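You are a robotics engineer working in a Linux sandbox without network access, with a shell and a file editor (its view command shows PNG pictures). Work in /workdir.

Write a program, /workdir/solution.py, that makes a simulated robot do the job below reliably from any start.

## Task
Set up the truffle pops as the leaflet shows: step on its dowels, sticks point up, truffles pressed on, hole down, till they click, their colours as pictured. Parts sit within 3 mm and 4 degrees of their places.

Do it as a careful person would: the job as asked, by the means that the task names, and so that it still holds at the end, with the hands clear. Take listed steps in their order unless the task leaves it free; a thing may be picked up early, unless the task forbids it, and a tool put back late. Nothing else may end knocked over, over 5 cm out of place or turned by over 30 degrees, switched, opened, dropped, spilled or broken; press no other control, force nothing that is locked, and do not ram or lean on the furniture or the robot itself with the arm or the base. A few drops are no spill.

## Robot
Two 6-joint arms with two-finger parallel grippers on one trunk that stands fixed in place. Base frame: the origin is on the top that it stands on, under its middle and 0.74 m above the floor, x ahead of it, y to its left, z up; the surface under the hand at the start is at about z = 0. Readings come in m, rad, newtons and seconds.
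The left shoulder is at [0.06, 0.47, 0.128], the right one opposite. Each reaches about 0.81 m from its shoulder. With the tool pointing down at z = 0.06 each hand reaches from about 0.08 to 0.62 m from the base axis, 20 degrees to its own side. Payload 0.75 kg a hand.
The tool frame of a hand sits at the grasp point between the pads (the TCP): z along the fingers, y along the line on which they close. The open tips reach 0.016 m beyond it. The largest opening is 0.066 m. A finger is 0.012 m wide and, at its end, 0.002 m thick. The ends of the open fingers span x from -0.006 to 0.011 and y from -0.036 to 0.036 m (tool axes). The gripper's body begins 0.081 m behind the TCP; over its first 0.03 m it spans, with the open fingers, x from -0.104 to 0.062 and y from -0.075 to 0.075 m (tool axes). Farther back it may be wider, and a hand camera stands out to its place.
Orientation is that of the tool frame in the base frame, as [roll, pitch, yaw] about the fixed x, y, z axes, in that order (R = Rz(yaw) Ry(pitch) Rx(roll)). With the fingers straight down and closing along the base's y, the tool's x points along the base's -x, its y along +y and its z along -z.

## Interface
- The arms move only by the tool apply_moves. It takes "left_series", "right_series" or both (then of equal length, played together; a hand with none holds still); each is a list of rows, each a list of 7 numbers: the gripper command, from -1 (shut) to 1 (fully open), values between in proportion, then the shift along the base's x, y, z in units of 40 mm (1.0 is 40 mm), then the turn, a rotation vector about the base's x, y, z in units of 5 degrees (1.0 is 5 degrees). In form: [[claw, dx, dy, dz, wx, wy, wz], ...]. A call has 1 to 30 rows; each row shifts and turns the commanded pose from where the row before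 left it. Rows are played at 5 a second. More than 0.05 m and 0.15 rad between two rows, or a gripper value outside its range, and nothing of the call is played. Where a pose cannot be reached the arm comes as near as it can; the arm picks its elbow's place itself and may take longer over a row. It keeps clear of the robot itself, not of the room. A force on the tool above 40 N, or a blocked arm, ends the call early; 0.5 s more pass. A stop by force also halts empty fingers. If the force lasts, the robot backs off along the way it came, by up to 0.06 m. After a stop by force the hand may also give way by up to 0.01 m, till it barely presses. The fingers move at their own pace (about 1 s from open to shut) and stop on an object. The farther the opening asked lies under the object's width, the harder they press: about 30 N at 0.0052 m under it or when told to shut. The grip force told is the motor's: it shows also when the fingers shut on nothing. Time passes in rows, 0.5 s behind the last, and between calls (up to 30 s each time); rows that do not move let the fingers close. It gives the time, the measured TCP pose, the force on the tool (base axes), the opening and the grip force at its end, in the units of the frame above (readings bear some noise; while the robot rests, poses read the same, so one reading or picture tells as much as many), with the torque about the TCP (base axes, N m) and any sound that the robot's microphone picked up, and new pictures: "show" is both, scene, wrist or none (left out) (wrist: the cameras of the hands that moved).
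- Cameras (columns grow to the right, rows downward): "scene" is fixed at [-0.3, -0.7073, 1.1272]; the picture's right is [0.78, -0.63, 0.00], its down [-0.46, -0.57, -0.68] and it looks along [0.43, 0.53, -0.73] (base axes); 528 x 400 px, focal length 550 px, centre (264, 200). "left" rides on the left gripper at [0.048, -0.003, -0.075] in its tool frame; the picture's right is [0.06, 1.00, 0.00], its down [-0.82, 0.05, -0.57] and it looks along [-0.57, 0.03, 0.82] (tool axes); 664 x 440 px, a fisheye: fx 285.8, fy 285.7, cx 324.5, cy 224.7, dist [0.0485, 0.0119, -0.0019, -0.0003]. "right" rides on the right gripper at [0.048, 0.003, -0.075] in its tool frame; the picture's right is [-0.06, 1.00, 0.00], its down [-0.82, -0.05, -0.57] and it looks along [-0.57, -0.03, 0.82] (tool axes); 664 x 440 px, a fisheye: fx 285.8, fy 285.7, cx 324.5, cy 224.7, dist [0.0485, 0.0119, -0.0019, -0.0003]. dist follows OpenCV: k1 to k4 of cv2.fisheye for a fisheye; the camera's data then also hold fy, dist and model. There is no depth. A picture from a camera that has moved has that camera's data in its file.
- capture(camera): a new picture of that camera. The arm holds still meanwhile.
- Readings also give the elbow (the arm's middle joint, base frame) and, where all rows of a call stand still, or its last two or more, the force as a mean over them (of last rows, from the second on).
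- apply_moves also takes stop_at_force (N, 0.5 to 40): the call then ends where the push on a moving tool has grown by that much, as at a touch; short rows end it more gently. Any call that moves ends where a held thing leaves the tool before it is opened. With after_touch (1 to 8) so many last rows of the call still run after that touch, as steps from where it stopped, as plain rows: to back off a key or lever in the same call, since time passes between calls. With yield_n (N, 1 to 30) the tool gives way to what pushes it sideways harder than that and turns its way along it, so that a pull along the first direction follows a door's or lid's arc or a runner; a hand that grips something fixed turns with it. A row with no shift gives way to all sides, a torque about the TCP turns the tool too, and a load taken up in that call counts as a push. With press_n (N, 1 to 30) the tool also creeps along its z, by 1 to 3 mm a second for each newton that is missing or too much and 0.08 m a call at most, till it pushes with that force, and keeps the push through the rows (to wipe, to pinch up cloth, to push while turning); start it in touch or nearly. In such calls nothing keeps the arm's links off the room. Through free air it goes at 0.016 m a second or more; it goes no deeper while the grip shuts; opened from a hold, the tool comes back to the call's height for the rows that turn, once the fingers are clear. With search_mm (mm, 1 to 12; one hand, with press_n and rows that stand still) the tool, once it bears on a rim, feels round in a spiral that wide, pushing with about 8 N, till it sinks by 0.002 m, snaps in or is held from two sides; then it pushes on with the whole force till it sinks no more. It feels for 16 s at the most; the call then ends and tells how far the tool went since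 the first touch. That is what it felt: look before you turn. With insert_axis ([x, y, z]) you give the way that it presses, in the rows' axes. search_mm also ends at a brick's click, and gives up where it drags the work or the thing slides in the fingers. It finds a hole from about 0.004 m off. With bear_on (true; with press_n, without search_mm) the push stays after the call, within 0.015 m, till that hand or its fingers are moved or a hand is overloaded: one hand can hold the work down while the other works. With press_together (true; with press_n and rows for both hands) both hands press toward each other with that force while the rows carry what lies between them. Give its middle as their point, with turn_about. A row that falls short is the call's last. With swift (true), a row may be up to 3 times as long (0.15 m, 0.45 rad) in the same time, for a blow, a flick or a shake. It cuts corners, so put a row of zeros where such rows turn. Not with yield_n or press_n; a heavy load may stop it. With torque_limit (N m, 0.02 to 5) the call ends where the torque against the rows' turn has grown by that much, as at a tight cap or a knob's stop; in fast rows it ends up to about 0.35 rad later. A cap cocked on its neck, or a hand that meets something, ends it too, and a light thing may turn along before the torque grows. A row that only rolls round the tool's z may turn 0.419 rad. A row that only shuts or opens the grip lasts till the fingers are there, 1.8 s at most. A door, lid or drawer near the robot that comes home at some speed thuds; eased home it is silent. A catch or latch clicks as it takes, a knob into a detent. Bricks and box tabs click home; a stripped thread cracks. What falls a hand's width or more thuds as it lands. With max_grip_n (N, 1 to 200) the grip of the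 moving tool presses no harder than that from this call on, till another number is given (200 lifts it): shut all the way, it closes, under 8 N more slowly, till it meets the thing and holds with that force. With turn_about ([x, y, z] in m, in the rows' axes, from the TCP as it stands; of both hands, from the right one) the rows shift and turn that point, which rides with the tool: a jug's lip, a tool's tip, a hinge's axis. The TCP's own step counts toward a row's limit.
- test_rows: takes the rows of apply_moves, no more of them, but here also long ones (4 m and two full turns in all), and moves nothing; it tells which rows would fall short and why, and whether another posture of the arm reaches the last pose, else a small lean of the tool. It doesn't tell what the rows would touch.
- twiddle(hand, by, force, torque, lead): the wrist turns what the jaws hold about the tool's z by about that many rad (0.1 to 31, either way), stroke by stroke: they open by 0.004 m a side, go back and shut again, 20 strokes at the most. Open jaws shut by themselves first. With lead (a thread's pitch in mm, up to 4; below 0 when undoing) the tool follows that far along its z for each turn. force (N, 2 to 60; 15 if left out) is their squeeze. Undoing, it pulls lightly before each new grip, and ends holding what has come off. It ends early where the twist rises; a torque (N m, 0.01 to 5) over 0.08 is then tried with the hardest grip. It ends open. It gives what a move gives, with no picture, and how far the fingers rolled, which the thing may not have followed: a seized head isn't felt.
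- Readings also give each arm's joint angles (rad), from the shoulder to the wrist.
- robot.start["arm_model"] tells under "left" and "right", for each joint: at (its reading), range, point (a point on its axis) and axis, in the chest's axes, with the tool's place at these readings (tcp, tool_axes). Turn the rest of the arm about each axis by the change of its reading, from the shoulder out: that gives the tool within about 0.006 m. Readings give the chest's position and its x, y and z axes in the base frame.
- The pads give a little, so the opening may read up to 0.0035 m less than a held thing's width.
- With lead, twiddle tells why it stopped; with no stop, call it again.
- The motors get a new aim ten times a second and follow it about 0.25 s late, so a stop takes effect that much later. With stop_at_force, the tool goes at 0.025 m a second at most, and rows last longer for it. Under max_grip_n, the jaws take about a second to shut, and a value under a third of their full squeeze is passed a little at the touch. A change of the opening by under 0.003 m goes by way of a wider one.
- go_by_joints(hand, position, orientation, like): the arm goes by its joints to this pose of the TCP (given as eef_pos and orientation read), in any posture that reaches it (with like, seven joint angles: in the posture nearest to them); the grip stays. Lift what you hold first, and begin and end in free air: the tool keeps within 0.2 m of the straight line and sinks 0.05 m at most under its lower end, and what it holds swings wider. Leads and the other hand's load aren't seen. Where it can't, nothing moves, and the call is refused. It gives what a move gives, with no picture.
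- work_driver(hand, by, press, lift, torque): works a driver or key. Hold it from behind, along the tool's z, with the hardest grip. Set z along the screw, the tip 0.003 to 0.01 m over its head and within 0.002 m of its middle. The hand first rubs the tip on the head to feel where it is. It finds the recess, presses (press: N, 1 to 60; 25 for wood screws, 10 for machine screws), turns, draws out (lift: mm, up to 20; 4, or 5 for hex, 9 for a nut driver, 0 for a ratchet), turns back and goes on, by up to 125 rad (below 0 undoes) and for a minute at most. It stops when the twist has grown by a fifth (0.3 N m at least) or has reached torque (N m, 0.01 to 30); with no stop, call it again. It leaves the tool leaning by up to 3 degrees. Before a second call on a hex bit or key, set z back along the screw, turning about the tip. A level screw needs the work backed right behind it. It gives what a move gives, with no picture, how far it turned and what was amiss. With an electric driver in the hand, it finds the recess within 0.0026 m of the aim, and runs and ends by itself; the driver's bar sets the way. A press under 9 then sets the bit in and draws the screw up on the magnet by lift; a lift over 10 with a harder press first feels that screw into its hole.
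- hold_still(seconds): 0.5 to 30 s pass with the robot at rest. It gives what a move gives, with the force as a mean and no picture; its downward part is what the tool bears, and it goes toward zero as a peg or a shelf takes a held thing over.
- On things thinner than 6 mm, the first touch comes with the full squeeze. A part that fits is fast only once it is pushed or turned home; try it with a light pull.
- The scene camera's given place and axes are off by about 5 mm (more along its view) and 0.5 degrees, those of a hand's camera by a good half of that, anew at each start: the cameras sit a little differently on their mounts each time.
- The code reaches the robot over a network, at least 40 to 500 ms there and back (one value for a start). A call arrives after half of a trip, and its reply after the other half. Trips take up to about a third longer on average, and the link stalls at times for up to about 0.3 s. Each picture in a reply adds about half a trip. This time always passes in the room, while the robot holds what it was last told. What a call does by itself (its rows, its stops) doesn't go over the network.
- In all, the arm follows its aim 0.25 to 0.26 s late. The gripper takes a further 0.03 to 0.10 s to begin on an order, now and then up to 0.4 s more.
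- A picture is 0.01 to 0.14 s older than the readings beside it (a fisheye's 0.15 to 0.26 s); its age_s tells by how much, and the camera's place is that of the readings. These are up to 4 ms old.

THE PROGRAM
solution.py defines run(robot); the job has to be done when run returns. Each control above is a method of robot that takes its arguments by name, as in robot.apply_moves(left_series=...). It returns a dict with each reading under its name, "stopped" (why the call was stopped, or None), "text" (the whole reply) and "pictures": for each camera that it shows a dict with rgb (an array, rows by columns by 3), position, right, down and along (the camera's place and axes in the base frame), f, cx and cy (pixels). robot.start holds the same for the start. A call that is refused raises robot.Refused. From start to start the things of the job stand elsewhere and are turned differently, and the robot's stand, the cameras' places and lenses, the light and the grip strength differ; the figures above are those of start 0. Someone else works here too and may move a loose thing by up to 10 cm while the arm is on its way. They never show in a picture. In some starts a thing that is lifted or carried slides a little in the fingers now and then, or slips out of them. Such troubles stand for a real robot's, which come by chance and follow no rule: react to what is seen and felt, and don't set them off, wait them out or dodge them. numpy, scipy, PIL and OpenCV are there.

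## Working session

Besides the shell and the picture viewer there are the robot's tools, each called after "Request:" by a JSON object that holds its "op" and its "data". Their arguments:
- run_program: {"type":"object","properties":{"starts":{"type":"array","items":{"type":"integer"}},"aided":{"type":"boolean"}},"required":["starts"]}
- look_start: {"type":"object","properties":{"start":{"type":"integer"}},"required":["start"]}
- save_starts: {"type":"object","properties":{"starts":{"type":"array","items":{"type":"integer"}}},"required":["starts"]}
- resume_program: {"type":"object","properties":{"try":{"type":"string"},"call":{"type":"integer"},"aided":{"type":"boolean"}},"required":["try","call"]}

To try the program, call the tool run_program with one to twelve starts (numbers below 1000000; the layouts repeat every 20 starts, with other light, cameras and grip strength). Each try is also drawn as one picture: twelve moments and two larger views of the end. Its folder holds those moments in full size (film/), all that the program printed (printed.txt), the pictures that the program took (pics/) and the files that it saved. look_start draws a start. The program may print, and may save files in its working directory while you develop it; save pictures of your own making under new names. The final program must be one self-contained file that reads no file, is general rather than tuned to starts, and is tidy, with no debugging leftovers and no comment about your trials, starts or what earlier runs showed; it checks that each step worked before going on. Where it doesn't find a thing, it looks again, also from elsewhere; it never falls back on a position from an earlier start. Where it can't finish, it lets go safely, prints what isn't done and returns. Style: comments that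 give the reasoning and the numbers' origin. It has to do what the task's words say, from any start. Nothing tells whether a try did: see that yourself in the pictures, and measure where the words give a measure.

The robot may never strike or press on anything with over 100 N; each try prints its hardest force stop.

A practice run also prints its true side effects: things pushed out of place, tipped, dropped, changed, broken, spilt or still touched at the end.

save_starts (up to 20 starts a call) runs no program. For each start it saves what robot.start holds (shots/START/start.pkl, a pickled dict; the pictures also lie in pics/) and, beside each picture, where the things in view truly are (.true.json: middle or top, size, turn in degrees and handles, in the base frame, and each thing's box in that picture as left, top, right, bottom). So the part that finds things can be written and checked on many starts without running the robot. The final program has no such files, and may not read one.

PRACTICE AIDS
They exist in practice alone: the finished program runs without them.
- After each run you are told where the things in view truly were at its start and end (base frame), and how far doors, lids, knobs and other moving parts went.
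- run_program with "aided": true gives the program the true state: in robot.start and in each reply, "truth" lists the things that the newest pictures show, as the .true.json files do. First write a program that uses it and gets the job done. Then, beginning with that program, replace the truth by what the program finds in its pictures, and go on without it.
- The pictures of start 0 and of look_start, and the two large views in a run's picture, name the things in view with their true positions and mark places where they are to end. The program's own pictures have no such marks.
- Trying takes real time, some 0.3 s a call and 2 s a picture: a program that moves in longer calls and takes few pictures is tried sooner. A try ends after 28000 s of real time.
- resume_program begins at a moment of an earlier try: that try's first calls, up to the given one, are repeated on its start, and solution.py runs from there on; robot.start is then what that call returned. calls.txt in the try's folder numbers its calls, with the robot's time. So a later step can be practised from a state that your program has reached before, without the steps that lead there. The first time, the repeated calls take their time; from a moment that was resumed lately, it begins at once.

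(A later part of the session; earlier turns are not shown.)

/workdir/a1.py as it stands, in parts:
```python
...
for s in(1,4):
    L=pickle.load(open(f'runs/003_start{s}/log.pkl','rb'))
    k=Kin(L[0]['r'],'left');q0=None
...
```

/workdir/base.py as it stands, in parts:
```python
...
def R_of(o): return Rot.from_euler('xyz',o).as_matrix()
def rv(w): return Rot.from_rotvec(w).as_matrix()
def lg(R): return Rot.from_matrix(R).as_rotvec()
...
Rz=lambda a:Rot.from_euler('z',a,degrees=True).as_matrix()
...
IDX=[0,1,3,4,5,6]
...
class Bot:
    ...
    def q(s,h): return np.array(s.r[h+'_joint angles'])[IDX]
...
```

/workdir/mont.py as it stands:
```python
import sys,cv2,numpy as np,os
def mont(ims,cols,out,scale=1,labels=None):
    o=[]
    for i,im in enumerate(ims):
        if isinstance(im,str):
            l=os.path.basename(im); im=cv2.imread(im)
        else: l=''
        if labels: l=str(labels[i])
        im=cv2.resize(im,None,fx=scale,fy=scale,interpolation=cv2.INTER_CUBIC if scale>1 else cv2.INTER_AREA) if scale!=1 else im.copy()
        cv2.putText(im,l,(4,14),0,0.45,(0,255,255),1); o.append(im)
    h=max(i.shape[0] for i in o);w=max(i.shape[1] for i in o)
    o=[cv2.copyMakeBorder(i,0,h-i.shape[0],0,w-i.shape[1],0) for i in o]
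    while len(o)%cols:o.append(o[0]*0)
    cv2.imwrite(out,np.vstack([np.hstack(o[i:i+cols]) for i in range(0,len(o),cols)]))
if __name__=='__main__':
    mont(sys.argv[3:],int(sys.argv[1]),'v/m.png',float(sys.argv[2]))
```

```bash
cd /workdir && cat > a2.py <<'E'
from base import *
L=pickle.load(open(f'runs/003_start4/log.pkl','rb'))
for e in L[:22]:
    r=e['r'];h='left'
    print(r['t'],(1000*(r[h+'_eef_pos']-e['cmd'][h][0])).round(1),np.degrees(lg(R_of(r[h+'_orientation'])@e['cmd'][h][1].T)).round(2),r[h+'_contact_force'],' idle',r['right_eef_pos'],r['right_orientation'],r['right_contact_force'])
print([k for k in L[-1]['r']])
E
python3 a2.py; python3 mont.py 4 0.7 $(ls runs/003_start4/pics/*_left.png | tail -n +2 | head -12)
```

```text
0.0 [0. 0. 0.] [0. 0. 0.] [0.0, 0.0, -0.3]  idle [0.3247, -0.1379, 0.2703] [-3.126, -0.014, -3.136] [-0.2, 0.9, -0.1]
2.0 [-0.1  0.1  0. ] [ 0.11  0.11 -0.  ] [-1.9, 1.0, -1.0]  idle [0.3013, -0.3496, 0.2542] [3.136, -0.006, -3.142] [4.6, 3.3, 2.6]
4.1 [ 1.6  0.8 -1.8] [0.33 1.03 0.6 ] [4.4, -5.5, 0.5]  idle [0.2999, -0.3502, 0.2535] [3.136, -0.005, -3.138] [2.8, 2.4, 1.9]
4.9 [2.1 1.5 5.3] [-0.88 -0.05 -0.22] [0.6, 0.1, 1.5]  idle [0.2999, -0.3503, 0.2535] [3.136, -0.005, -3.138] [2.6, 2.1, 2.4]
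5.8 [-3.3  2.  -3.2] [ 0.32  0.98 -0.39] [0.0, -3.7, -1.4]  idle [0.2998, -0.3503, 0.2535] [3.136, -0.005, -3.138] [3.3, 2.7, 1.6]
6.6 [-5.2  3.1 -7.6] [ 0.94  1.35 -0.4 ] [-0.9, -1.4, -3.7]  idle [0.2998, -0.3504, 0.2535] [3.136, -0.005, -3.14] [1.9, 3.0, 0.9]
7.5 [-4.2  2.4 -6.8] [ 0.9   1.54 -0.45] [-0.9, -0.3, -2.8]  idle [0.2998, -0.3504, 0.2534] [3.136, -0.005, -3.14] [1.9, 2.2, 1.3]
8.3 [-4.2  1.7 -6.9] [ 0.81  1.63 -0.42] [0.4, -1.3, -3.3]  idle [0.2998, -0.3505, 0.2534] [3.136, -0.005, -3.14] [2.5, 1.3, 1.7]
9.2 [-4.1  1.2 -6.2] [ 0.58  1.34 -0.67] [0.6, -1.6, -3.1]  idle [0.2997, -0.3505, 0.2534] [3.136, -0.005, -3.14] [2.9, 2.0, 2.0]
10.1 [-4.2  2.9 -7.8] [ 1.11  1.2  -0.6 ] [0.4, -1.1, -3.6]  idle [0.2997, -0.3506, 0.2534] [3.136, -0.005, -3.14] [2.5, 2.9, 1.0]
10.9 [-4.2  2.6 -8.5] [ 1.06  1.31 -0.61] [-0.2, -0.1, -4.1]  idle [0.2997, -0.3506, 0.2534] [3.136, -0.005, -3.14] [2.2, 1.8, 0.8]
11.8 [-3.4  2.5 -7.6] [ 1.02  1.59 -0.55] [0.2, -1.6, -3.0]  idle [0.2997, -0.3507, 0.2534] [3.136, -0.005, -3.14] [1.5, 2.0, 1.3]
12.7 [-4.3  1.6 -8. ] [ 0.98  1.72 -0.59] [-0.5, -1.5, -4.3]  idle [0.2997, -0.3507, 0.2534] [3.136, -0.005, -3.14] [3.3, 2.4, 0.6]
13.5 [-4.2  1.5 -7.6] [ 0.89  1.65 -0.59] [-1.0, -0.5, -3.8]  idle [0.2996, -0.3507, 0.2534] [3.136, -0.005, -3.14] [3.5, 2.2, 0.4]
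14.3 [1.3 2.2 0.4] [-0.14  0.56 -0.14] [1.5, -1.0, -0.2]  idle [0.2998, -0.3508, 0.2533] [3.136, -0.005, -3.14] [1.6, 1.8, 1.0]
15.2 [2.2 1.9 5.5] [-0.67  0.02 -0.  ] [1.1, -0.3, 2.4]  idle [0.2998, -0.3508, 0.2533] [3.136, -0.005, -3.14] [1.5, 1.4, 0.1]
16.0 [3.1 1.8 6. ] [-0.6   0.1   0.01] [2.0, -0.8, 3.1]  idle [0.2998, -0.3508, 0.2533] [3.136, -0.005, -3.14] [2.0, 2.0, 0.9]
16.8 [2.6 1.6 6.7] [-0.75 -0.02 -0.02] [0.8, -0.5, 3.4]  idle [0.2998, -0.3509, 0.2533] [3.136, -0.005, -3.14] [1.2, 1.3, 1.0]
17.7 [2.7 1.6 7.1] [-0.81  0.01 -0.11] [0.6, 0.0, 3.5]  idle [0.2998, -0.3509, 0.2533] [3.136, -0.005, -3.14] [1.7, 1.1, 1.0]
23.4 [1.6 1.9 5.2] [-0.6   0.11 -0.09] [0.5, 0.2, 2.2]  idle [0.2997, -0.3511, 0.2533] [3.136, -0.005, -3.14] [1.8, 1.2, 1.4]
25.2 [ 0.7  1.3 -0.2] [0.22 1.04 0.52] [-3.0, 8.7, -3.4]  idle [0.2997, -0.3512, 0.2533] [3.136, -0.005, -3.14] [1.7, 1.5, 0.9]
25.2 [ 0.7  1.3 -0.2] [0.22 1.04 0.52] [-3.0, 8.7, -3.4]  idle [0.2997, -0.3512, 0.2533] [3.136, -0.005, -3.14] [1.7, 1.5, 0.9]
['stopped', 'text', 't', 'left_eef_pos', 'left_orientation', 'left_contact_force', 'left_mean force', 'left_ft_torque', 'left_opening', 'left_grasp_force', 'left_joint angles', 'left_elbow', 'right_eef_pos', 'right_orientation', 'right_contact_force', 'right_mean force', 'right_ft_torque', 'right_opening', 'right_grasp_force', 'right_joint angles', 'right_elbow', "right joints allow a turn about the tool's z of", 'chest position', 'chest axes', 'truth', 'pictures', 'taken']
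```

View /workdir/v/m.png

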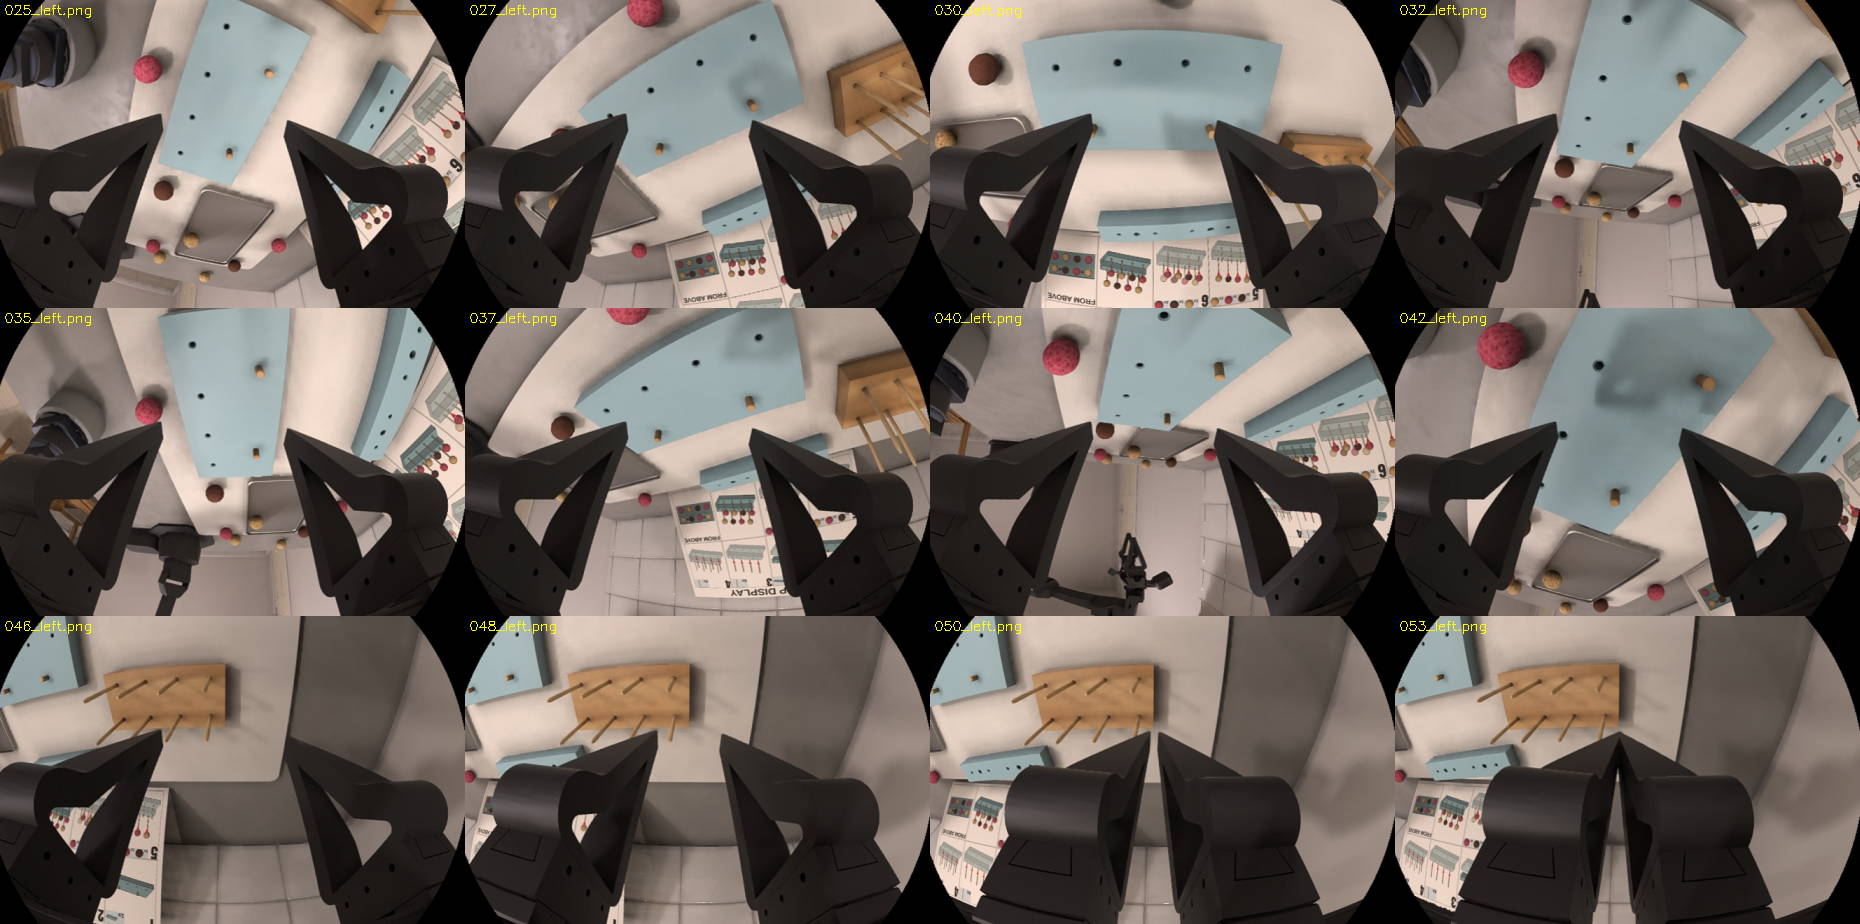

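```bash
cd /workdir && cat > a3.py <<'E'
from base import *
import cv2
from mont import mont
ims=[]
for s in range(20):
    d=pickle.load(open(f'shots/{s}/start.pkl','rb'))
    o=[]
    for h in('left','right'):
        p=d['pictures'][h];R=R_of(d[h+'_orientation']);t=np.array(d[h+'_eef_pos'])
        Rc=np.c_[p['right'],p['down'],p['along']]
        im=p['rgb'].astype(np.float32)
        n=np.median(np.abs(im-cv2.GaussianBlur(im,(0,0),1.5))[20:150,200:460])*1.48
        o.append(f"{(R.T@(p['position']-t)*1000).round(1)} {np.degrees(lg(R.T@Rc)).round(1)} f{p['f']} {p['cx']} n{n:.1f} med{np.median(im[20:150,200:460].reshape(-1,3),0)} fing{np.median(im[280:340,150:170].reshape(-1,3),0)}")
    if s<12: print(s,*o)
    else: print(s,d['chest position'],d['arm_model']['left']['point'][1],d['arm_model']['right']['point'][1],d['left_eef_pos'],d['right_eef_pos'],d['pictures']['left']['rgb'].shape,d['pictures']['scene']['position'],d['pictures']['scene']['f'])
E
python3 a3.py
```

```text
0 [ 46.9  -2.3 -75.5] [-28.1 -26.4  83.6] f285.8 324.5 n1.0 med[165. 146. 131.] fing[34. 32. 30.] [ 47.9   2.6 -75.6] [-26.9 -28.5  90.2] f285.8 324.5 n2.2 med[134. 133. 125.] fing[19. 19. 18.]
1 [ 47.4  -1.9 -75.4] [-28.2 -26.4  83.6] f285.8 324.5 n0.8 med[151. 145. 132.] fing[10.  9.  7.] [ 47.6   2.4 -75.5] [-27.  -28.3  90.1] f285.8 324.5 n2.4 med[148. 143. 125.] fing[17. 14. 11.]
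2 [ 48.2  -3.8 -75. ] [-28.1 -26.5  83.5] f285.8 324.5 n1.1 med[141. 133. 121.] fing[22. 20. 17.] [ 47.6   3.2 -75.8] [-26.9 -28.6  90.1] f285.8 324.5 n1.0 med[117. 113. 106.] fing[33. 31. 29.]
3 [ 46.6  -3.5 -75.6] [-28.2 -26.4  83.7] f285.8 324.5 n1.1 med[236. 221. 214.] fing[31. 27. 26.] [ 48.1   3.4 -75.6] [-26.9 -28.6  90.3] f285.8 324.5 n1.1 med[144. 129. 122.] fing[22. 20. 19.]
4 [ 48.3  -2.7 -75.5] [-28.2 -26.4  83.7] f285.8 324.5 n1.1 med[166. 149. 135.] fing[22. 18. 17.] [ 47.1   2.9 -75.7] [-27.  -28.5  90.4] f285.8 324.5 n0.9 med[141. 147. 141.] fing[28. 28. 28.]
5 [ 47.   -2.2 -75.5] [-28.1 -26.5  83.7] f285.8 324.5 n1.3 med[173. 170. 162.] fing[18. 18. 16.] [ 47.9   2.4 -75.6] [-27.  -28.6  90.3] f285.8 324.5 n1.0 med[149. 153. 143.] fing[20. 20. 17.]
6 [ 47.5  -3.8 -75.2] [-28.1 -26.3  83.6] f285.8 324.5 n1.0 med[132. 139. 131.] fing[13. 11.  9.] [ 47.6   3.4 -75.7] [-26.8 -28.5  90.1] f285.8 324.5 n1.1 med[115. 108.  98.] fing[26.  23.5 21. ]
7 [ 48.1  -2.7 -75.4] [-28.1 -26.3  83.5] f285.8 324.5 n1.1 med[89. 86. 76.] fing[23. 22. 19.] [ 47.5   2.7 -75.4] [-26.8 -28.6  90.1] f285.8 324.5 n1.2 med[124. 121. 109.] fing[31. 30. 28.]
8 [ 46.8  -3.1 -75.6] [-28.  -26.3  83.7] f285.8 324.5 n1.0 med[152. 140. 133.] fing[19. 18. 17.] [ 47.8   3.2 -75.4] [-26.8 -28.5  90.2] f285.8 324.5 n2.2 med[153. 153. 150.] fing[27. 27. 26.]
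9 [ 48.7  -3.  -75.3] [-28.1 -26.4  83.7] f285.8 324.5 n1.0 med[164. 175. 170.] fing[34. 33. 31.] [ 47.1   2.5 -75.7] [-26.9 -28.4  90.3] f285.8 324.5 n2.7 med[119. 125. 119.] fing[11. 10.  8.]
10 [ 46.1  -3.1 -74.1] [-28.2 -26.5  83.6] f285.8 324.5 n0.8 med[170. 165. 158.] fing[14. 13. 11.] [ 47.7   2.9 -75.5] [-27.  -28.7  90.2] f285.8 324.5 n2.5 med[146. 148. 139.] fing[21. 19. 18.]
11 [ 48.1  -2.5 -75.6] [-28.1 -26.4  83.5] f285.8 324.5 n0.9 med[175. 187. 186.] fing[28. 28. 26.] [ 47.2   2.8 -75.4] [-26.9 -28.6  90.1] f285.8 324.5 n2.1 med[149. 149. 138.] fing[19. 18. 15.]
12 [0.0, -0.0001, 0.1278] [0.06, 0.47, 0.0] [0.06, -0.47, 0.0] [0.3226, 0.1449, 0.2325] [0.3323, -0.1153, 0.2313] (440, 664, 3) [-0.1486 -0.8438  1.1342] 549.5
13 [0.0001, 0.0001, 0.1282] [0.06, 0.47, 0.0] [0.06, -0.47, 0.0] [0.3103, 0.17, 0.2836] [0.3165, -0.1553, 0.233] (440, 664, 3) [0.0074 0.504  0.9277] 479.8
14 [-0.0, 0.0001, 0.128] [0.06, 0.47, 0.0] [0.06, -0.47, 0.0] [0.2863, 0.0403, 0.2744] [0.3494, -0.2294, 0.2325] (440, 664, 3) [-0.8159 -1.7878  0.9763] 549.5
15 [-0.0, -0.0001, 0.128] [0.06, 0.47, 0.0] [0.06, -0.47, 0.0] [0.3288, 0.131, 0.2757] [0.3153, -0.1584, 0.233] (440, 664, 3) [-0.6417 -1.1212  0.9842] 549.5
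16 [0.0, -0.0002, 0.128] [0.06, 0.47, 0.0] [0.06, -0.47, 0.0] [0.2998, 0.1881, 0.2624] [0.327, -0.1302, 0.2316] (440, 664, 3) [-0.7485 -1.5018  1.3435] 549.5
17 [0.0001, 0.0001, 0.1279] [0.06, 0.47, 0.0] [0.06, -0.47, 0.0] [0.35, 0.229, 0.233] [0.3489, -0.0405, 0.2305] (440, 664, 3) [-0.2169 -0.2537  1.4071] 549.5
18 [0.0001, -0.0, 0.1279] [0.06, 0.47, 0.0] [0.06, -0.47, 0.0] [0.3286, 0.1293, 0.2316] [0.3128, -0.1643, 0.2798] (440, 664, 3) [ 0.0923 -0.867   0.6803] 506.9
19 [-0.0, -0.0002, 0.1281] [0.06, 0.47, 0.0] [0.06, -0.47, 0.0] [0.3209, 0.1479, 0.2324] [0.328, -0.1295, 0.2707] (440, 664, 3) [-0.182  -0.9872  1.4728] 549.5
```

```bash
cd /workdir && cat > vis0.py <<'E'
from base import *
import cv2
from scipy import ndimage as ndi
from scipy.optimize import least_squares
def TR(R,p):
    T=np.eye(4);T[:3,:3]=R;T[:3,3]=p;return T
inv=np.linalg.inv
def ap(T,P): return np.asarray(P)@T[:3,:3].T+T[:3,3]
def ex(x): return TR(rv(x[3:6]),x[:3])
def lgT(T): return np.r_[T[:3,3],lg(T[:3,:3])]
def unit(v): return v/np.linalg.norm(v,axis=-1,keepdims=True)
def samp(im,uv):
    uv=np.asarray(uv)
    if im.ndim==3: return np.stack([samp(im[...,i],uv) for i in range(im.shape[2])],-1)
    return ndi.map_coordinates(im,[uv[...,1],uv[...,0]],order=1,mode='nearest')
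class View:
    def __init__(s,p):
        s.p=p;s.raw=np.asarray(p['rgb']);s.f=np.array([p['f'],p.get('fy',p['f'])]);s.c=np.array([p['cx'],p['cy']]);s.k=p.get('dist')
        s.T=TR(Rot.from_matrix(np.c_[p['right'],p['down'],p['along']]).as_matrix(),p['position'])
        im=s.raw.astype(np.float32)
        px=cv2.blur(im,(5,5))[::4,::4].reshape(-1,3);px=px[(px.min(1)>60)&(px.max(1)<250)]
        c=np.log(px/px[:,1:2]); m=np.median(c[np.abs(c).max(1)<0.22],0)
        for i in range(3): m=np.median(c[np.abs(c-m).max(1)<0.08],0)
        s.wb=m; s.im=im/np.exp(m).astype(np.float32)
        s.white=np.percentile(px[np.abs(c-m).max(1)<0.08][:,1],85)
        s.L=s.im.mean(2)
    def proj(s,P):
        P=np.asarray(P,float)
        if s.k is None: return P[...,:2]/P[...,2:]*s.f+s.c
        r=np.hypot(P[...,0],P[...,1])+1e-12;t=np.arctan2(r,P[...,2]);k=s.k;t2=t*t
        return P[...,:2]*(t*(1+t2*(k[0]+t2*(k[1]+t2*(k[2]+t2*k[3]))))/r)[...,None]*s.f+s.c
    def ray(s,uv):
        x=(np.asarray(uv,float)-s.c)/s.f
        if s.k is None: return unit(np.concatenate([x,np.ones(x.shape[:-1]+(1,))],-1))
        d=np.linalg.norm(x,axis=-1)+1e-12;t=d.copy();k=s.k
        for i in range(12):
            t2=t*t;t=d/(1+t2*(k[0]+t2*(k[1]+t2*(k[2]+t2*k[3]))))
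        return np.concatenate([x*(np.sin(t)/d)[...,None],np.cos(t)[...,None]],-1)
    def blue_edges(s):
        g=cv2.GaussianBlur(s.im,(0,0),1.2);S=(g[...,1]+g[...,2])/2-g[...,0];L=g.mean(2)
        rel=S/(L+10); s.rel=rel
        gx=cv2.Sobel(S,-1,1,0)/8;gy=cv2.Sobel(S,-1,0,1)/8;m=np.hypot(gx,gy)
        y,x=np.nonzero(m[6:-6,6:-6]>2.0);uv=np.c_[x,y]+6.
        n=unit(np.c_[samp(gx,uv),samp(gy,uv)]);a,b,c=samp(m,uv-n),samp(m,uv),samp(m,uv+n)
        ok=(b>a)&(b>=c)&(samp(rel,uv+4*n)>0.13)&(np.abs(samp(rel,uv-4*n))<0.09)&(samp(L,uv-4*n)>0.3*s.white)
        uv=uv+n*(0.5*(a-c)/np.minimum(a-2*b+c,-1e-6))[:,None]
        return uv[ok],n[ok]
    def holes(s):
        G=cv2.GaussianBlur(s.im[...,1],(0,0),0.7)
        bg=cv2.morphologyEx(G,cv2.MORPH_CLOSE,np.ones((33,33)))
        d=1-G/(bg+1)
        n,lab,st,cen=cv2.connectedComponentsWithStats((d>0.4).astype(np.uint8));out=[]
        A=np.linspace(0,2*np.pi,16,endpoint=False);ring=np.c_[np.cos(A),np.sin(A)]
        for i in range(1,n):
            x,y,w,h,a=st[i]
            if a<4 or max(w,h)>40 or x<3 or y<3 or x+w>660 or y+h>436:continue
            uv=cen[i]+ring*[w/2+4,h/2+4]
            if samp(s.rel,uv).min()<0.1 or samp(d,uv).max()>0.3: continue
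            if samp(s.rel,cen[i]+ring*[w/2,h/2]).min()<-0.03:continue
            sl=np.s_[y-3:y+h+3,x-3:x+w+3];b=np.median(samp(G,uv))
            W=np.clip(1-G[sl]/b-0.15,0,0.25);yy,xx=np.mgrid[sl]
            out.append([(W*xx).sum()/W.sum(),(W*yy).sum()/W.sum(),np.sqrt(W.sum()/0.25/np.pi)])
        return np.array(out).reshape(-1,3)
def box_sil(lo,hi,eye):
    E=[]
    for a in range(3):
        b,c=(a+1)%3,(a+2)%3
        for sb in(0,1):
            for sc in(0,1):
                vb=eye[b]>hi[b] if sb else eye[b]<lo[b];vc=eye[c]>hi[c] if sc else eye[c]<lo[c]
                if vb!=vc:
                    p=np.zeros(3);p[b]=(lo,hi)[sb][b];p[c]=(lo,hi)[sc][c];q=p.copy();p[a]=lo[a];q[a]=hi[a];E.append([p,q])
    return np.array(E)
def match_edges(v,uv,n,lo,hi,T,tol):
    E=box_sil(lo,hi,inv(T)[:3,3]);Ec=ap(T,E);N=unit(np.cross(Ec[:,0],Ec[:,1]))
    r=v.ray(uv);dr=unit(v.ray(uv+n)-r);sg=np.sign(N@ap(T,(lo+hi)/2))
    d=np.abs(r@N.T)*v.f[0]
    ins=(r@np.cross(N,unit(Ec[:,0])).T>0.01)&(r@np.cross(unit(Ec[:,1]),N).T>0.01)&((dr@N.T)*sg>0.9)
    d[~ins]=1e9;j=d.argmin(1);ok=d.min(1)<tol
    return ok,E[j[ok]]
def edge_res(r,E,T):
    Ec=ap(T,E);return (r*unit(np.cross(Ec[:,0],Ec[:,1]))).sum(1)*285.8
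E
cat > a4.py <<'E'
from vis0 import *
from mont import mont
import sys
lo=np.array([-.11,-.055,-.028]);hi=np.array([.11,.055,0])
D=[];ims=[]
for s in(1,4,6,15):
    L=pickle.load(open(f'runs/003_start{s}/log.pkl','rb'))
    t=L[0]['r']['truth'][0];Tw=TR(Rz(t['yaw']),[*t['centre'][:2],0.042])
    for h in('left','right'):
      for e in [e for e in L if e['tag']=='cap' and e['h']==h][:8]:
        v=View(e['r']['pictures'][h]);uv,n=v.blue_edges();H=v.holes();T0=inv(v.T)@Tw;x=np.zeros(6)
        for tol in(40,25,15,8,4,2,1.5):
            ok,E=match_edges(v,uv,n,lo,hi,ex(x)@T0,tol);r=v.ray(uv[ok])
            x=least_squares(lambda x:np.r_[edge_res(r,E,ex(x)@T0),x/[.01,.01,.01,.06,.06,.06]*tol*0.5],x,loss='soft_l1',f_scale=tol/4).x
        T=ex(x)@T0;Tc=inv(T);rr=v.ray(H[:,:2])@Tc[:3,:3].T;dist=-Tc[2,3]/rr[:,2];P=Tc[:3,3]+rr*dist[:,None]
        m=(np.abs(P[:,0])<.11)&(np.abs(P[:,1])<.055)
        Tt=TR(R_of(e['r'][h+'_orientation']),e['r'][h+'_eef_pos']);M=inv(Tt)@v.T;Ttrue=Tw@Tc@inv(M)
        if s in(4,6):print(s,h[0],ok.sum(),np.std(edge_res(r,E,T)).round(2),(1000*(Ttrue-Tt)[:3,3]).round(1),np.degrees(lg(Ttrue[:3,:3]@Tt[:3,:3].T)).round(1),(M[:3,3]*1000).round(1),(P[m,:2]*1000).round(1).ravel())
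        D.append(dict(s=s,h=h,r={k:w for k,w in e['r'].items() if k!='pictures'},uv=uv[ok],E=E,T=T,H=H[m],P=P[m],Tw=Tw,Tv=v.T))
        im=v.raw[...,::-1].copy()
        for p,o in zip(uv,ok): im[int(p[1]+.5),int(p[0]+.5)]=(0,255,0) if o else (0,0,255)
        for p in H: cv2.circle(im,(int(p[0]),int(p[1])),10,(255,0,255))
        ims.append(im)
pickle.dump(D,open('D1.pkl','wb'))
mont(ims[1::11],3,'v/m.png',1)
E
python3 a4.py
```

```text
4 l 743 0.1 [1.1 0.1 3.8] [ 0.2 -1.4 -1.5] [ 47.7  -3.6 -75.2] [-80.7 -29.2 -26.8 -29.3  27.1 -29.3  81.2 -29.3]
4 l 813 0.3 [-0.9 -0.2  4. ] [ 0.5 -1.4 -1.5] [ 48.7  -3.2 -75.5] [-80.4 -29.8 -26.1 -29.9  27.9 -29.7]
4 l 807 0.16 [-2.2  0.2  3.2] [ 0.5 -1.4 -1.6] [ 47.9  -2.8 -75.3] [ 27.4 -29.8 -26.5 -29.6  81.2 -29.5 -80.4 -29.6]
4 l 664 0.21 [1.6 6.6 4.4] [-0.1 -0.9 -1.5] [ 47.8  -3.3 -75.6] [-84.5 -29.1 -29.9 -29.   25.  -28.9  80.2 -29. ]
4 l 597 0.2 [2.3 4.9 3.6] [-0.5 -1.4 -1.4] [ 47.4  -3.7 -75.4] [-83.6 -29.2 -29.5 -29.1  24.9 -29.2  79.7 -29.3]
4 l 710 0.32 [-7.   1.1  2.4] [ 0.7 -3.  -1.6] [ 48.1  -3.4 -75.7] [-80.8 -31.8 -26.8 -31.8  27.  -31.7  81.  -31.7]
4 l 487 0.16 [-1.6  4.7  3.9] [ 0.5 -2.1 -1. ] [ 48.   -3.4 -75.4] [-82.3 -29.9 -28.1 -29.9  26.3 -29.8  80.  -29.9]
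4 l 746 0.2 [1.2 0.2 3.4] [ 0.5 -1.2 -1.4] [ 47.8  -3.5 -75.5] [-26.  -29.1]
4 r 749 0.09 [ 1.2  5.2 -6.8] [ 0.4 -1.1  3.2] [ 47.3   2.6 -75.6] [ 81.2 -29.   27.3 -29.1 -26.7 -29.4 -80.9 -29.1]
4 r 838 0.17 [ 1.6  3.5 -6.3] [ 0.  -1.4  3.2] [ 47.    2.5 -75.6] [ 81.  -29.3  26.9 -29.5 -27.  -29.5]
4 r 875 0.14 [ 1.5  1.5 -6.9] [-0.1 -1.7  3.3] [ 47.2   2.7 -75.6] [-26.8 -29.5  27.1 -29.4 -80.7 -29.5  80.8 -29.1]
4 r 673 0.19 [ 2.4  3.9 -3.1] [ 0.2 -1.5  3.2] [ 47.4   2.3 -75.4] [ 83.4 -29.   29.1 -29.  -25.4 -28.9]
4 r 590 0.09 [ 0.4  5.4 -5.1] [ 0.5 -1.5  3.1] [ 47.4   2.6 -75.5] [ 82.1 -29.2  28.1 -28.9 -26.1 -29.2 -80.1 -29.4]
4 r 739 0.35 [-1.4  4.8 -4.3] [-1.  -2.9  3.3] [ 47.2   2.7 -75.3] [ 80.7 -31.3  26.9 -31.2 -27.1 -31.4 -80.9 -31. ]
4 r 517 0.21 [-0.6  6.  -0.7] [-0.3 -3.4  2.5] [ 47.3   2.5 -75.4] [ 27.5 -30.2 -26.  -30.2]
4 r 767 0.11 [ 1.5  3.9 -6.8] [ 0.3 -1.1  3.3] [ 47.2   2.5 -75.7] [ 27.2 -29.3 -27.4 -28.7 -80.4 -28.7]
6 l 688 0.08 [3.1 1.9 2.8] [ 2.2 -1.5  1.7] [ 46.6  -2.9 -75.4] [ 80.7 -28.8  26.8 -28.9 -27.2 -28.8 -80.9 -28.8]
6 l 799 0.12 [4.2 1.9 2.5] [ 1.8 -2.2  1.5] [ 47.   -3.8 -75.2] [ 80.9 -28.6  26.5 -28.6 -27.3 -28.7]
6 l 834 0.11 [6.4 1.7 2.4] [ 1.9 -2.2  1.4] [ 47.5  -3.7 -75.4] [-81.3 -28.8 -27.4 -28.7  26.9 -28.6]
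6 l 625 0.2 [3.4 7.3 1.3] [1.4 0.3 0.5] [ 46.6  -2.8 -75.3] [ 84.1 -28.8  30.1 -28.9 -24.5 -28.9 -79.7 -29. ]
6 l 698 0.21 [2.  9.2 1.7] [ 1.7 -0.4  0.9] [ 46.8  -2.6 -74.9] [ 84.1 -28.7  29.8 -28.9 -24.8 -29.1 -79.8 -29.1]
6 l 684 0.28 [1.2 1.8 3. ] [ 0.4 -3.   1.3] [ 46.8  -3.7 -74.7] [ 80.7 -27.7  26.3 -27.7 -28.1 -27.7]
6 l 522 0.12 [-3.7  4.8  0.6] [ 1.8  0.3 -0. ] [ 46.9  -2.9 -74.6] [ 82.  -28.1  27.4 -28.2 -27.4 -28.5]
6 l 771 0.16 [3.2 2.2 2.3] [ 2.1 -1.7  1.4] [ 46.4  -3.1 -75. ] [ 80.5 -28.6  26.4 -28.8 -27.6 -28.7 -81.3 -28.6]
6 r 651 0.09 [-1.1  6.9 -3.3] [ 1.  -1.9 -2. ] [ 47.1   3.1 -75.4] [-81.2 -29.2 -27.5 -29.1  26.4 -29.   80.5 -29. ]
6 r 827 0.11 [-1.3  6.  -2.9] [ 0.7 -1.9 -2. ] [ 47.3   3.2 -75.1] [-81.1 -29.  -27.5 -28.9  26.6 -29.1  80.6 -28.8]
6 r 844 0.14 [-2.6  4.5 -3.6] [ 0.6 -2.3 -1.9] [ 47.4   3.2 -75.7] [-81.2 -28.6 -27.5 -28.9  26.7 -28.5]
6 r 614 0.1 [-2.3  7.9  0.2] [ 1.2 -1.  -1.5] [ 47.1   2.8 -75.2] [-82.  -28.9 -27.9 -29.   26.  -29. ]
6 r 611 0.1 [-1.5  7.8 -2.2] [ 0.7 -1.5 -2. ] [ 46.9   2.8 -75.6] [-81.7 -28.9 -27.7 -28.9  26.4 -29.   80.2 -29.1]
6 r 657 0.26 [-6.6  9.6  0.3] [ 1.1 -1.9 -1.4] [ 46.9   2.9 -75.3] [-81.2 -28.1 -26.7 -28.1  27.4 -28.   81.4 -27.9]
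6 r 521 0.1 [-3.6  7.2  3.3] [ 1.6 -0.4 -1. ] [ 47.4   3.2 -75.1] [-83.  -28.8 -28.8 -28.9  25.  -28.9]
6 r 717 0.09 [-1.   6.5 -3.6] [ 0.8 -1.8 -1.8] [ 47.2   2.8 -75.7] [-81.2 -28.8 -27.5 -28.7  26.3 -28.8  80.2 -29. ]
```

View /workdir/v/m.png

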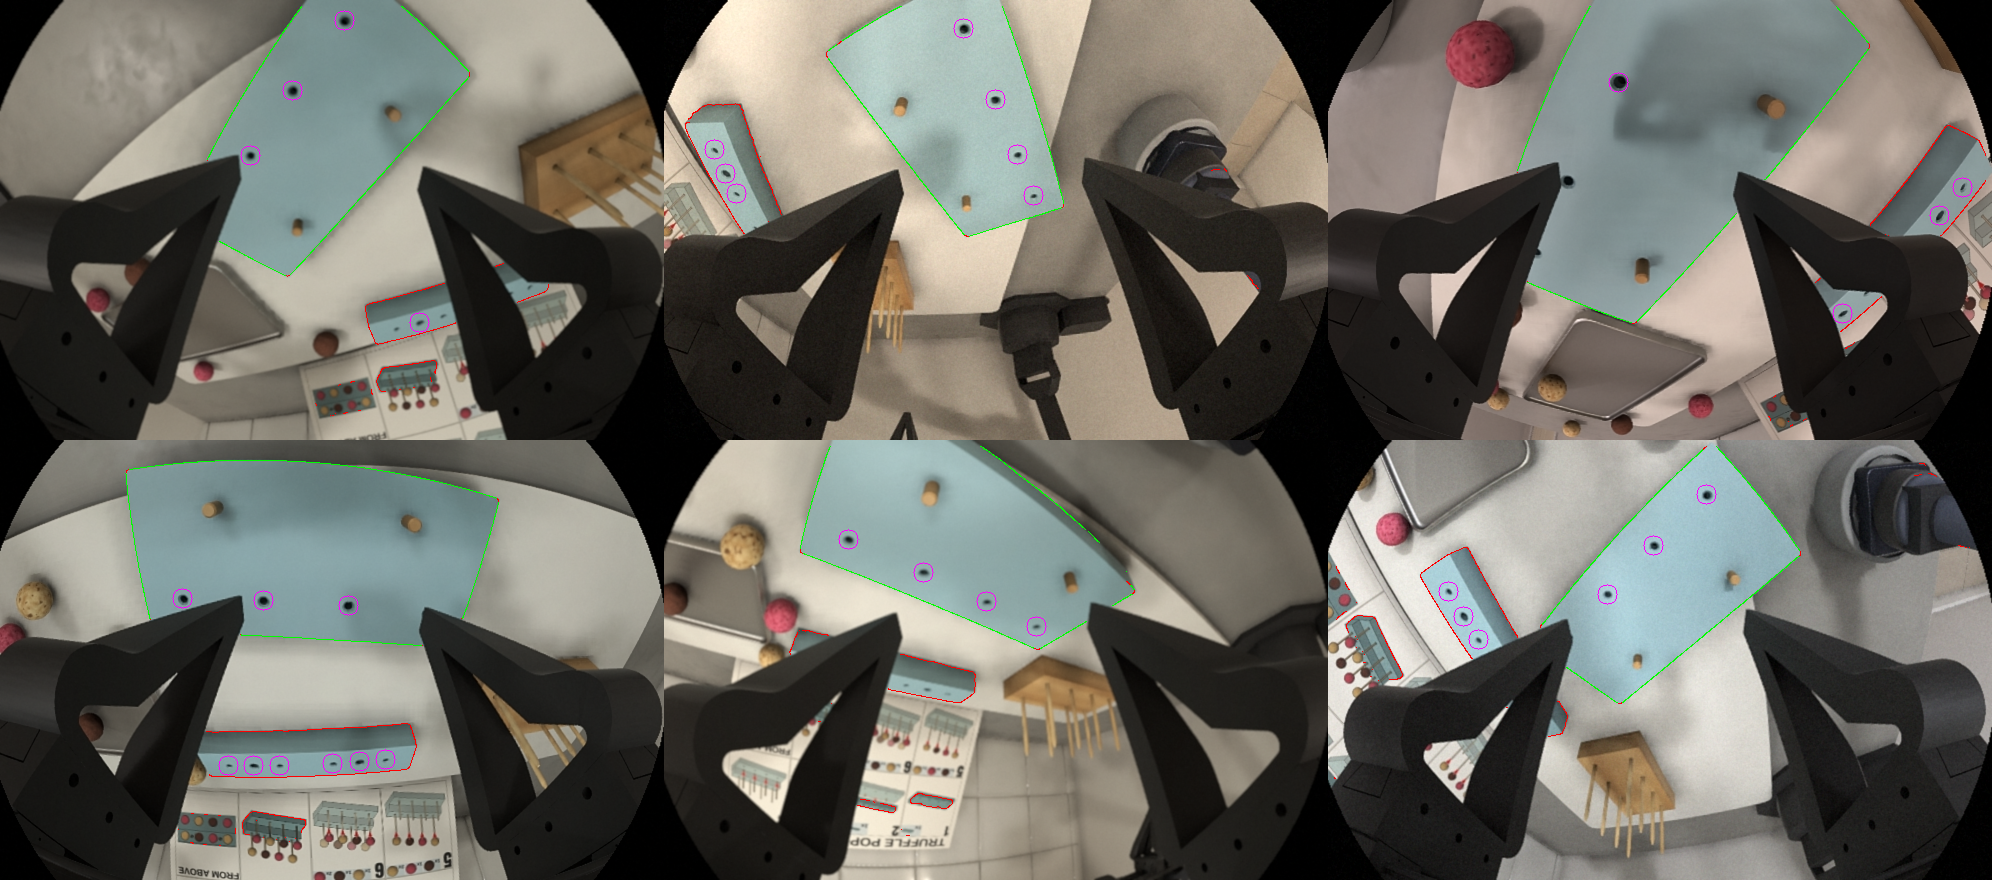

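```bash
cd /workdir && cat > a5.py <<'E'
from vis0 import *
D=pickle.load(open('D1.pkl','rb'))
v=View(pickle.load(open('shots/0/start.pkl','rb'))['pictures']['left'])
HX=np.array([-.081,-.027,.027,.081])
def fit(d,hh):
    E=d['E'].copy();E[...,2]*=hh/.028;r=v.ray(d['uv']);P=np.c_[HX[np.abs(d['P'][:,:1]-HX).argmin(1)],-.029+0*d['P'][:,0],0*d['P'][:,0]]
    f=lambda x:np.r_[edge_res(r,E,ex(x)@d['T'])*.15,(v.proj(ap(ex(x)@d['T'],P))-d['H'][:,:2]).ravel()]
    o=least_squares(f,np.zeros(6));return o.cost,ex(o.x)@d['T']
for hh in(.024,.025,.0255,.026,.027): print(hh,sum(fit(d,hh)[0] for d in D))
for d in D: d['T']=fit(d,.025)[1]; d['Tw'][2,3]=.039
pickle.dump(D,open('D2.pkl','wb'))
E
python3 a5.py
```

```text
0.024 932.2779643783141
0.025 945.4847129728391
0.0255 954.126101259033
0.026 964.1058180907369
0.027 988.0141925533682
```

```bash
cd /workdir && cat > a5.py <<'E'
from vis0 import *
D=pickle.load(open('D1.pkl','rb'))
v=View(pickle.load(open('shots/0/start.pkl','rb'))['pictures']['left'])
HX=np.array([-.081,-.027,.027,.081])
def fit(d,hh):
    E=d['E'].copy();E[...,2]*=hh/.028;r=v.ray(d['uv']);P=np.c_[HX[np.abs(d['P'][:,:1]-HX).argmin(1)],-.029+0*d['P'][:,0],0*d['P'][:,0]]
    m=np.linalg.norm(P-d['P'],axis=1)<.006
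    f=lambda x:np.r_[edge_res(r,E,ex(x)@d['T'])*.15,(v.proj(ap(ex(x)@d['T'],P))-d['H'][:,:2])[m].ravel()]
    o=least_squares(f,np.zeros(6));return o.cost,ex(o.x)@d['T']
C={hh:sum(fit(d,hh)[0] for d in D) for hh in(.02,.021,.022,.023,.024)};print(C)
hh=min(C,key=C.get)
for d in D: d['T']=fit(d,hh)[1]; d['Tw'][2,3]=.014+hh
pickle.dump(D,open('D2.pkl','wb'))
for s in(1,4,6,15):
  for h in('left','right'):
    print(s,h)
    for d in D:
      if d['s']==s and d['h']==h and s in (4,6):
        Tt=TR(R_of(d['r'][h+'_orientation']),d['r'][h+'_eef_pos']);M=inv(Tt)@d['Tv'];Ttrue=d['Tw']@inv(d['T'])@inv(M)
        print((1000*(Ttrue-Tt)[:3,3]).round(1),np.degrees(lg(Ttrue[:3,:3]@Tt[:3,:3].T)).round(1),np.array(d['r'][h+'_joint angles'])[IDX].round(2))
E
python3 a5.py
```

```text
{0.02: np.float64(75.50740849365141), 0.021: np.float64(66.07016932728271), 0.022: np.float64(62.41170879584119), 0.023: np.float64(64.46392766278349), 0.024: np.float64(72.14291765190251)}
1 left
1 right
4 left
[ 2.   0.5 -2.2] [ 0.1 -1.1 -1.5] [ 1.2   0.39  1.19  0.02  1.57 -0.  ]
[ 0.9  1.3 -2.4] [ 0.1 -0.8 -1.6] [1.23 0.44 1.2  0.   1.49 0.72]
[-0.7  1.1 -2.7] [ 0.2 -0.7 -1.6] [1.22 0.5  1.18 0.   1.46 1.22]
[ 2.6  3.3 -0.1] [ 0.7 -0.1 -1.2] [ 1.21  0.06  1.9   0.02  0.76 -0.01]
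[ 4.3  1.8 -2. ] [ 0.  -0.6 -1.4] [ 1.09  0.16  1.62  0.17  1.16 -0.61]
[-1.6  1.5 -2.9] [ 0.6 -1.4 -1.7] [ 1.42  0.18  1.7  -0.4   1.02  1.08]
[ 0.3  3.8 -1.5] [ 0.6 -1.3 -1. ] [ 1.2  -0.11  2.25  0.13  0.23 -0.13]
[ 1.3  1.3 -2.6] [ 0.1 -1.1 -1.6] [1.2  0.53 1.26 0.01 1.35 0.16]
4 right
[  1.9   5.7 -12.6] [ 0.2 -0.8  3.2] [ 1.2   0.4   1.19  0.02  1.57 -0.  ]
[  2.5   3.4 -12.3] [ 0.1 -1.   3.2] [1.23 0.46 1.18 0.01 1.51 0.72]
[  2.    1.8 -12.7] [-0.2 -1.4  3.3] [ 1.23  0.53  1.13 -0.    1.48  1.22]
[ 3.   6.3 -8.1] [-0.4 -0.9  2.9] [ 1.21  0.09  1.87  0.03  0.76 -0.02]
[  1.3   6.9 -11.2] [ 0.3 -1.1  3.1] [ 1.09  0.18  1.59  0.18  1.18 -0.61]
[ 2.9  4.4 -9.9] [-0.8 -1.7  3.5] [ 1.42  0.21  1.66 -0.4   1.02  1.06]
[ 1.7  6.  -6.1] [-0.4 -2.4  2.6] [ 1.21 -0.09  2.23  0.14  0.24 -0.15]
[  1.5   3.9 -12.8] [ 0.3 -1.1  3.4] [1.22 0.56 1.23 0.01 1.36 0.17]
6 left
[ 3.8  2.  -3.2] [ 2.2 -1.3  1.7] [ 1.31  0.42  1.14  0.02  1.6  -0.01]
[ 5.3  2.2 -3.5] [ 1.8 -1.8  1.5] [1.35 0.46 1.16 0.   1.51 0.72]
[ 6.5  2.2 -3.6] [ 1.8 -2.1  1.5] [ 1.34  0.52  1.14 -0.    1.48  1.22]
[ 3.1  4.3 -3.5] [2.1 0.4 0.7] [ 1.32  0.08  1.87  0.03  0.78 -0.03]
[-1.   6.4 -2.8] [ 2.4 -1.7  0.9] [ 1.2   0.18  1.58  0.18  1.19 -0.62]
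[ 6.   2.2 -2.8] [ 0.4 -1.7  1.1] [ 1.54  0.2   1.66 -0.39  1.03  1.06]
[-1.3  3.  -4.8] [ 2.1  1.3 -0.1] [ 1.32 -0.1   2.22  0.13  0.25 -0.14]
[ 4.3  2.8 -3.5] [ 2.  -0.9  1.3] [1.32 0.55 1.23 0.01 1.37 0.16]
6 right
[-2.2  7.7 -9.4] [ 0.8 -2.3 -2. ] [1.3  0.27 1.38 0.01 1.5  0.  ]
[-1.5  6.6 -8.8] [ 0.5 -2.  -2. ] [1.33 0.32 1.39 0.   1.42 0.71]
[-2.2  5.1 -9.6] [ 0.4 -2.1 -1.9] [ 1.32  0.39  1.37 -0.01  1.4   1.22]
[-2.4  9.  -5.8] [ 1.1 -1.1 -1.5] [ 1.3  -0.04  2.02  0.02  0.74 -0.02]
[-1.8  8.6 -7.8] [ 0.5 -1.7 -2. ] [ 1.17  0.05  1.77  0.18  1.13 -0.63]
[-3.   8.3 -5.6] [ 1.5 -0.9 -1.2] [ 1.54  0.09  1.82 -0.42  1.    1.11]
[-3.4  9.4 -2.5] [ 1.3 -0.3 -1. ] [ 1.31 -0.22  2.36  0.05  0.23 -0.05]
[-0.9  7.  -9.5] [ 0.7 -1.8 -1.8] [1.31 0.41 1.46 0.01 1.27 0.16]
15 left
15 right
```

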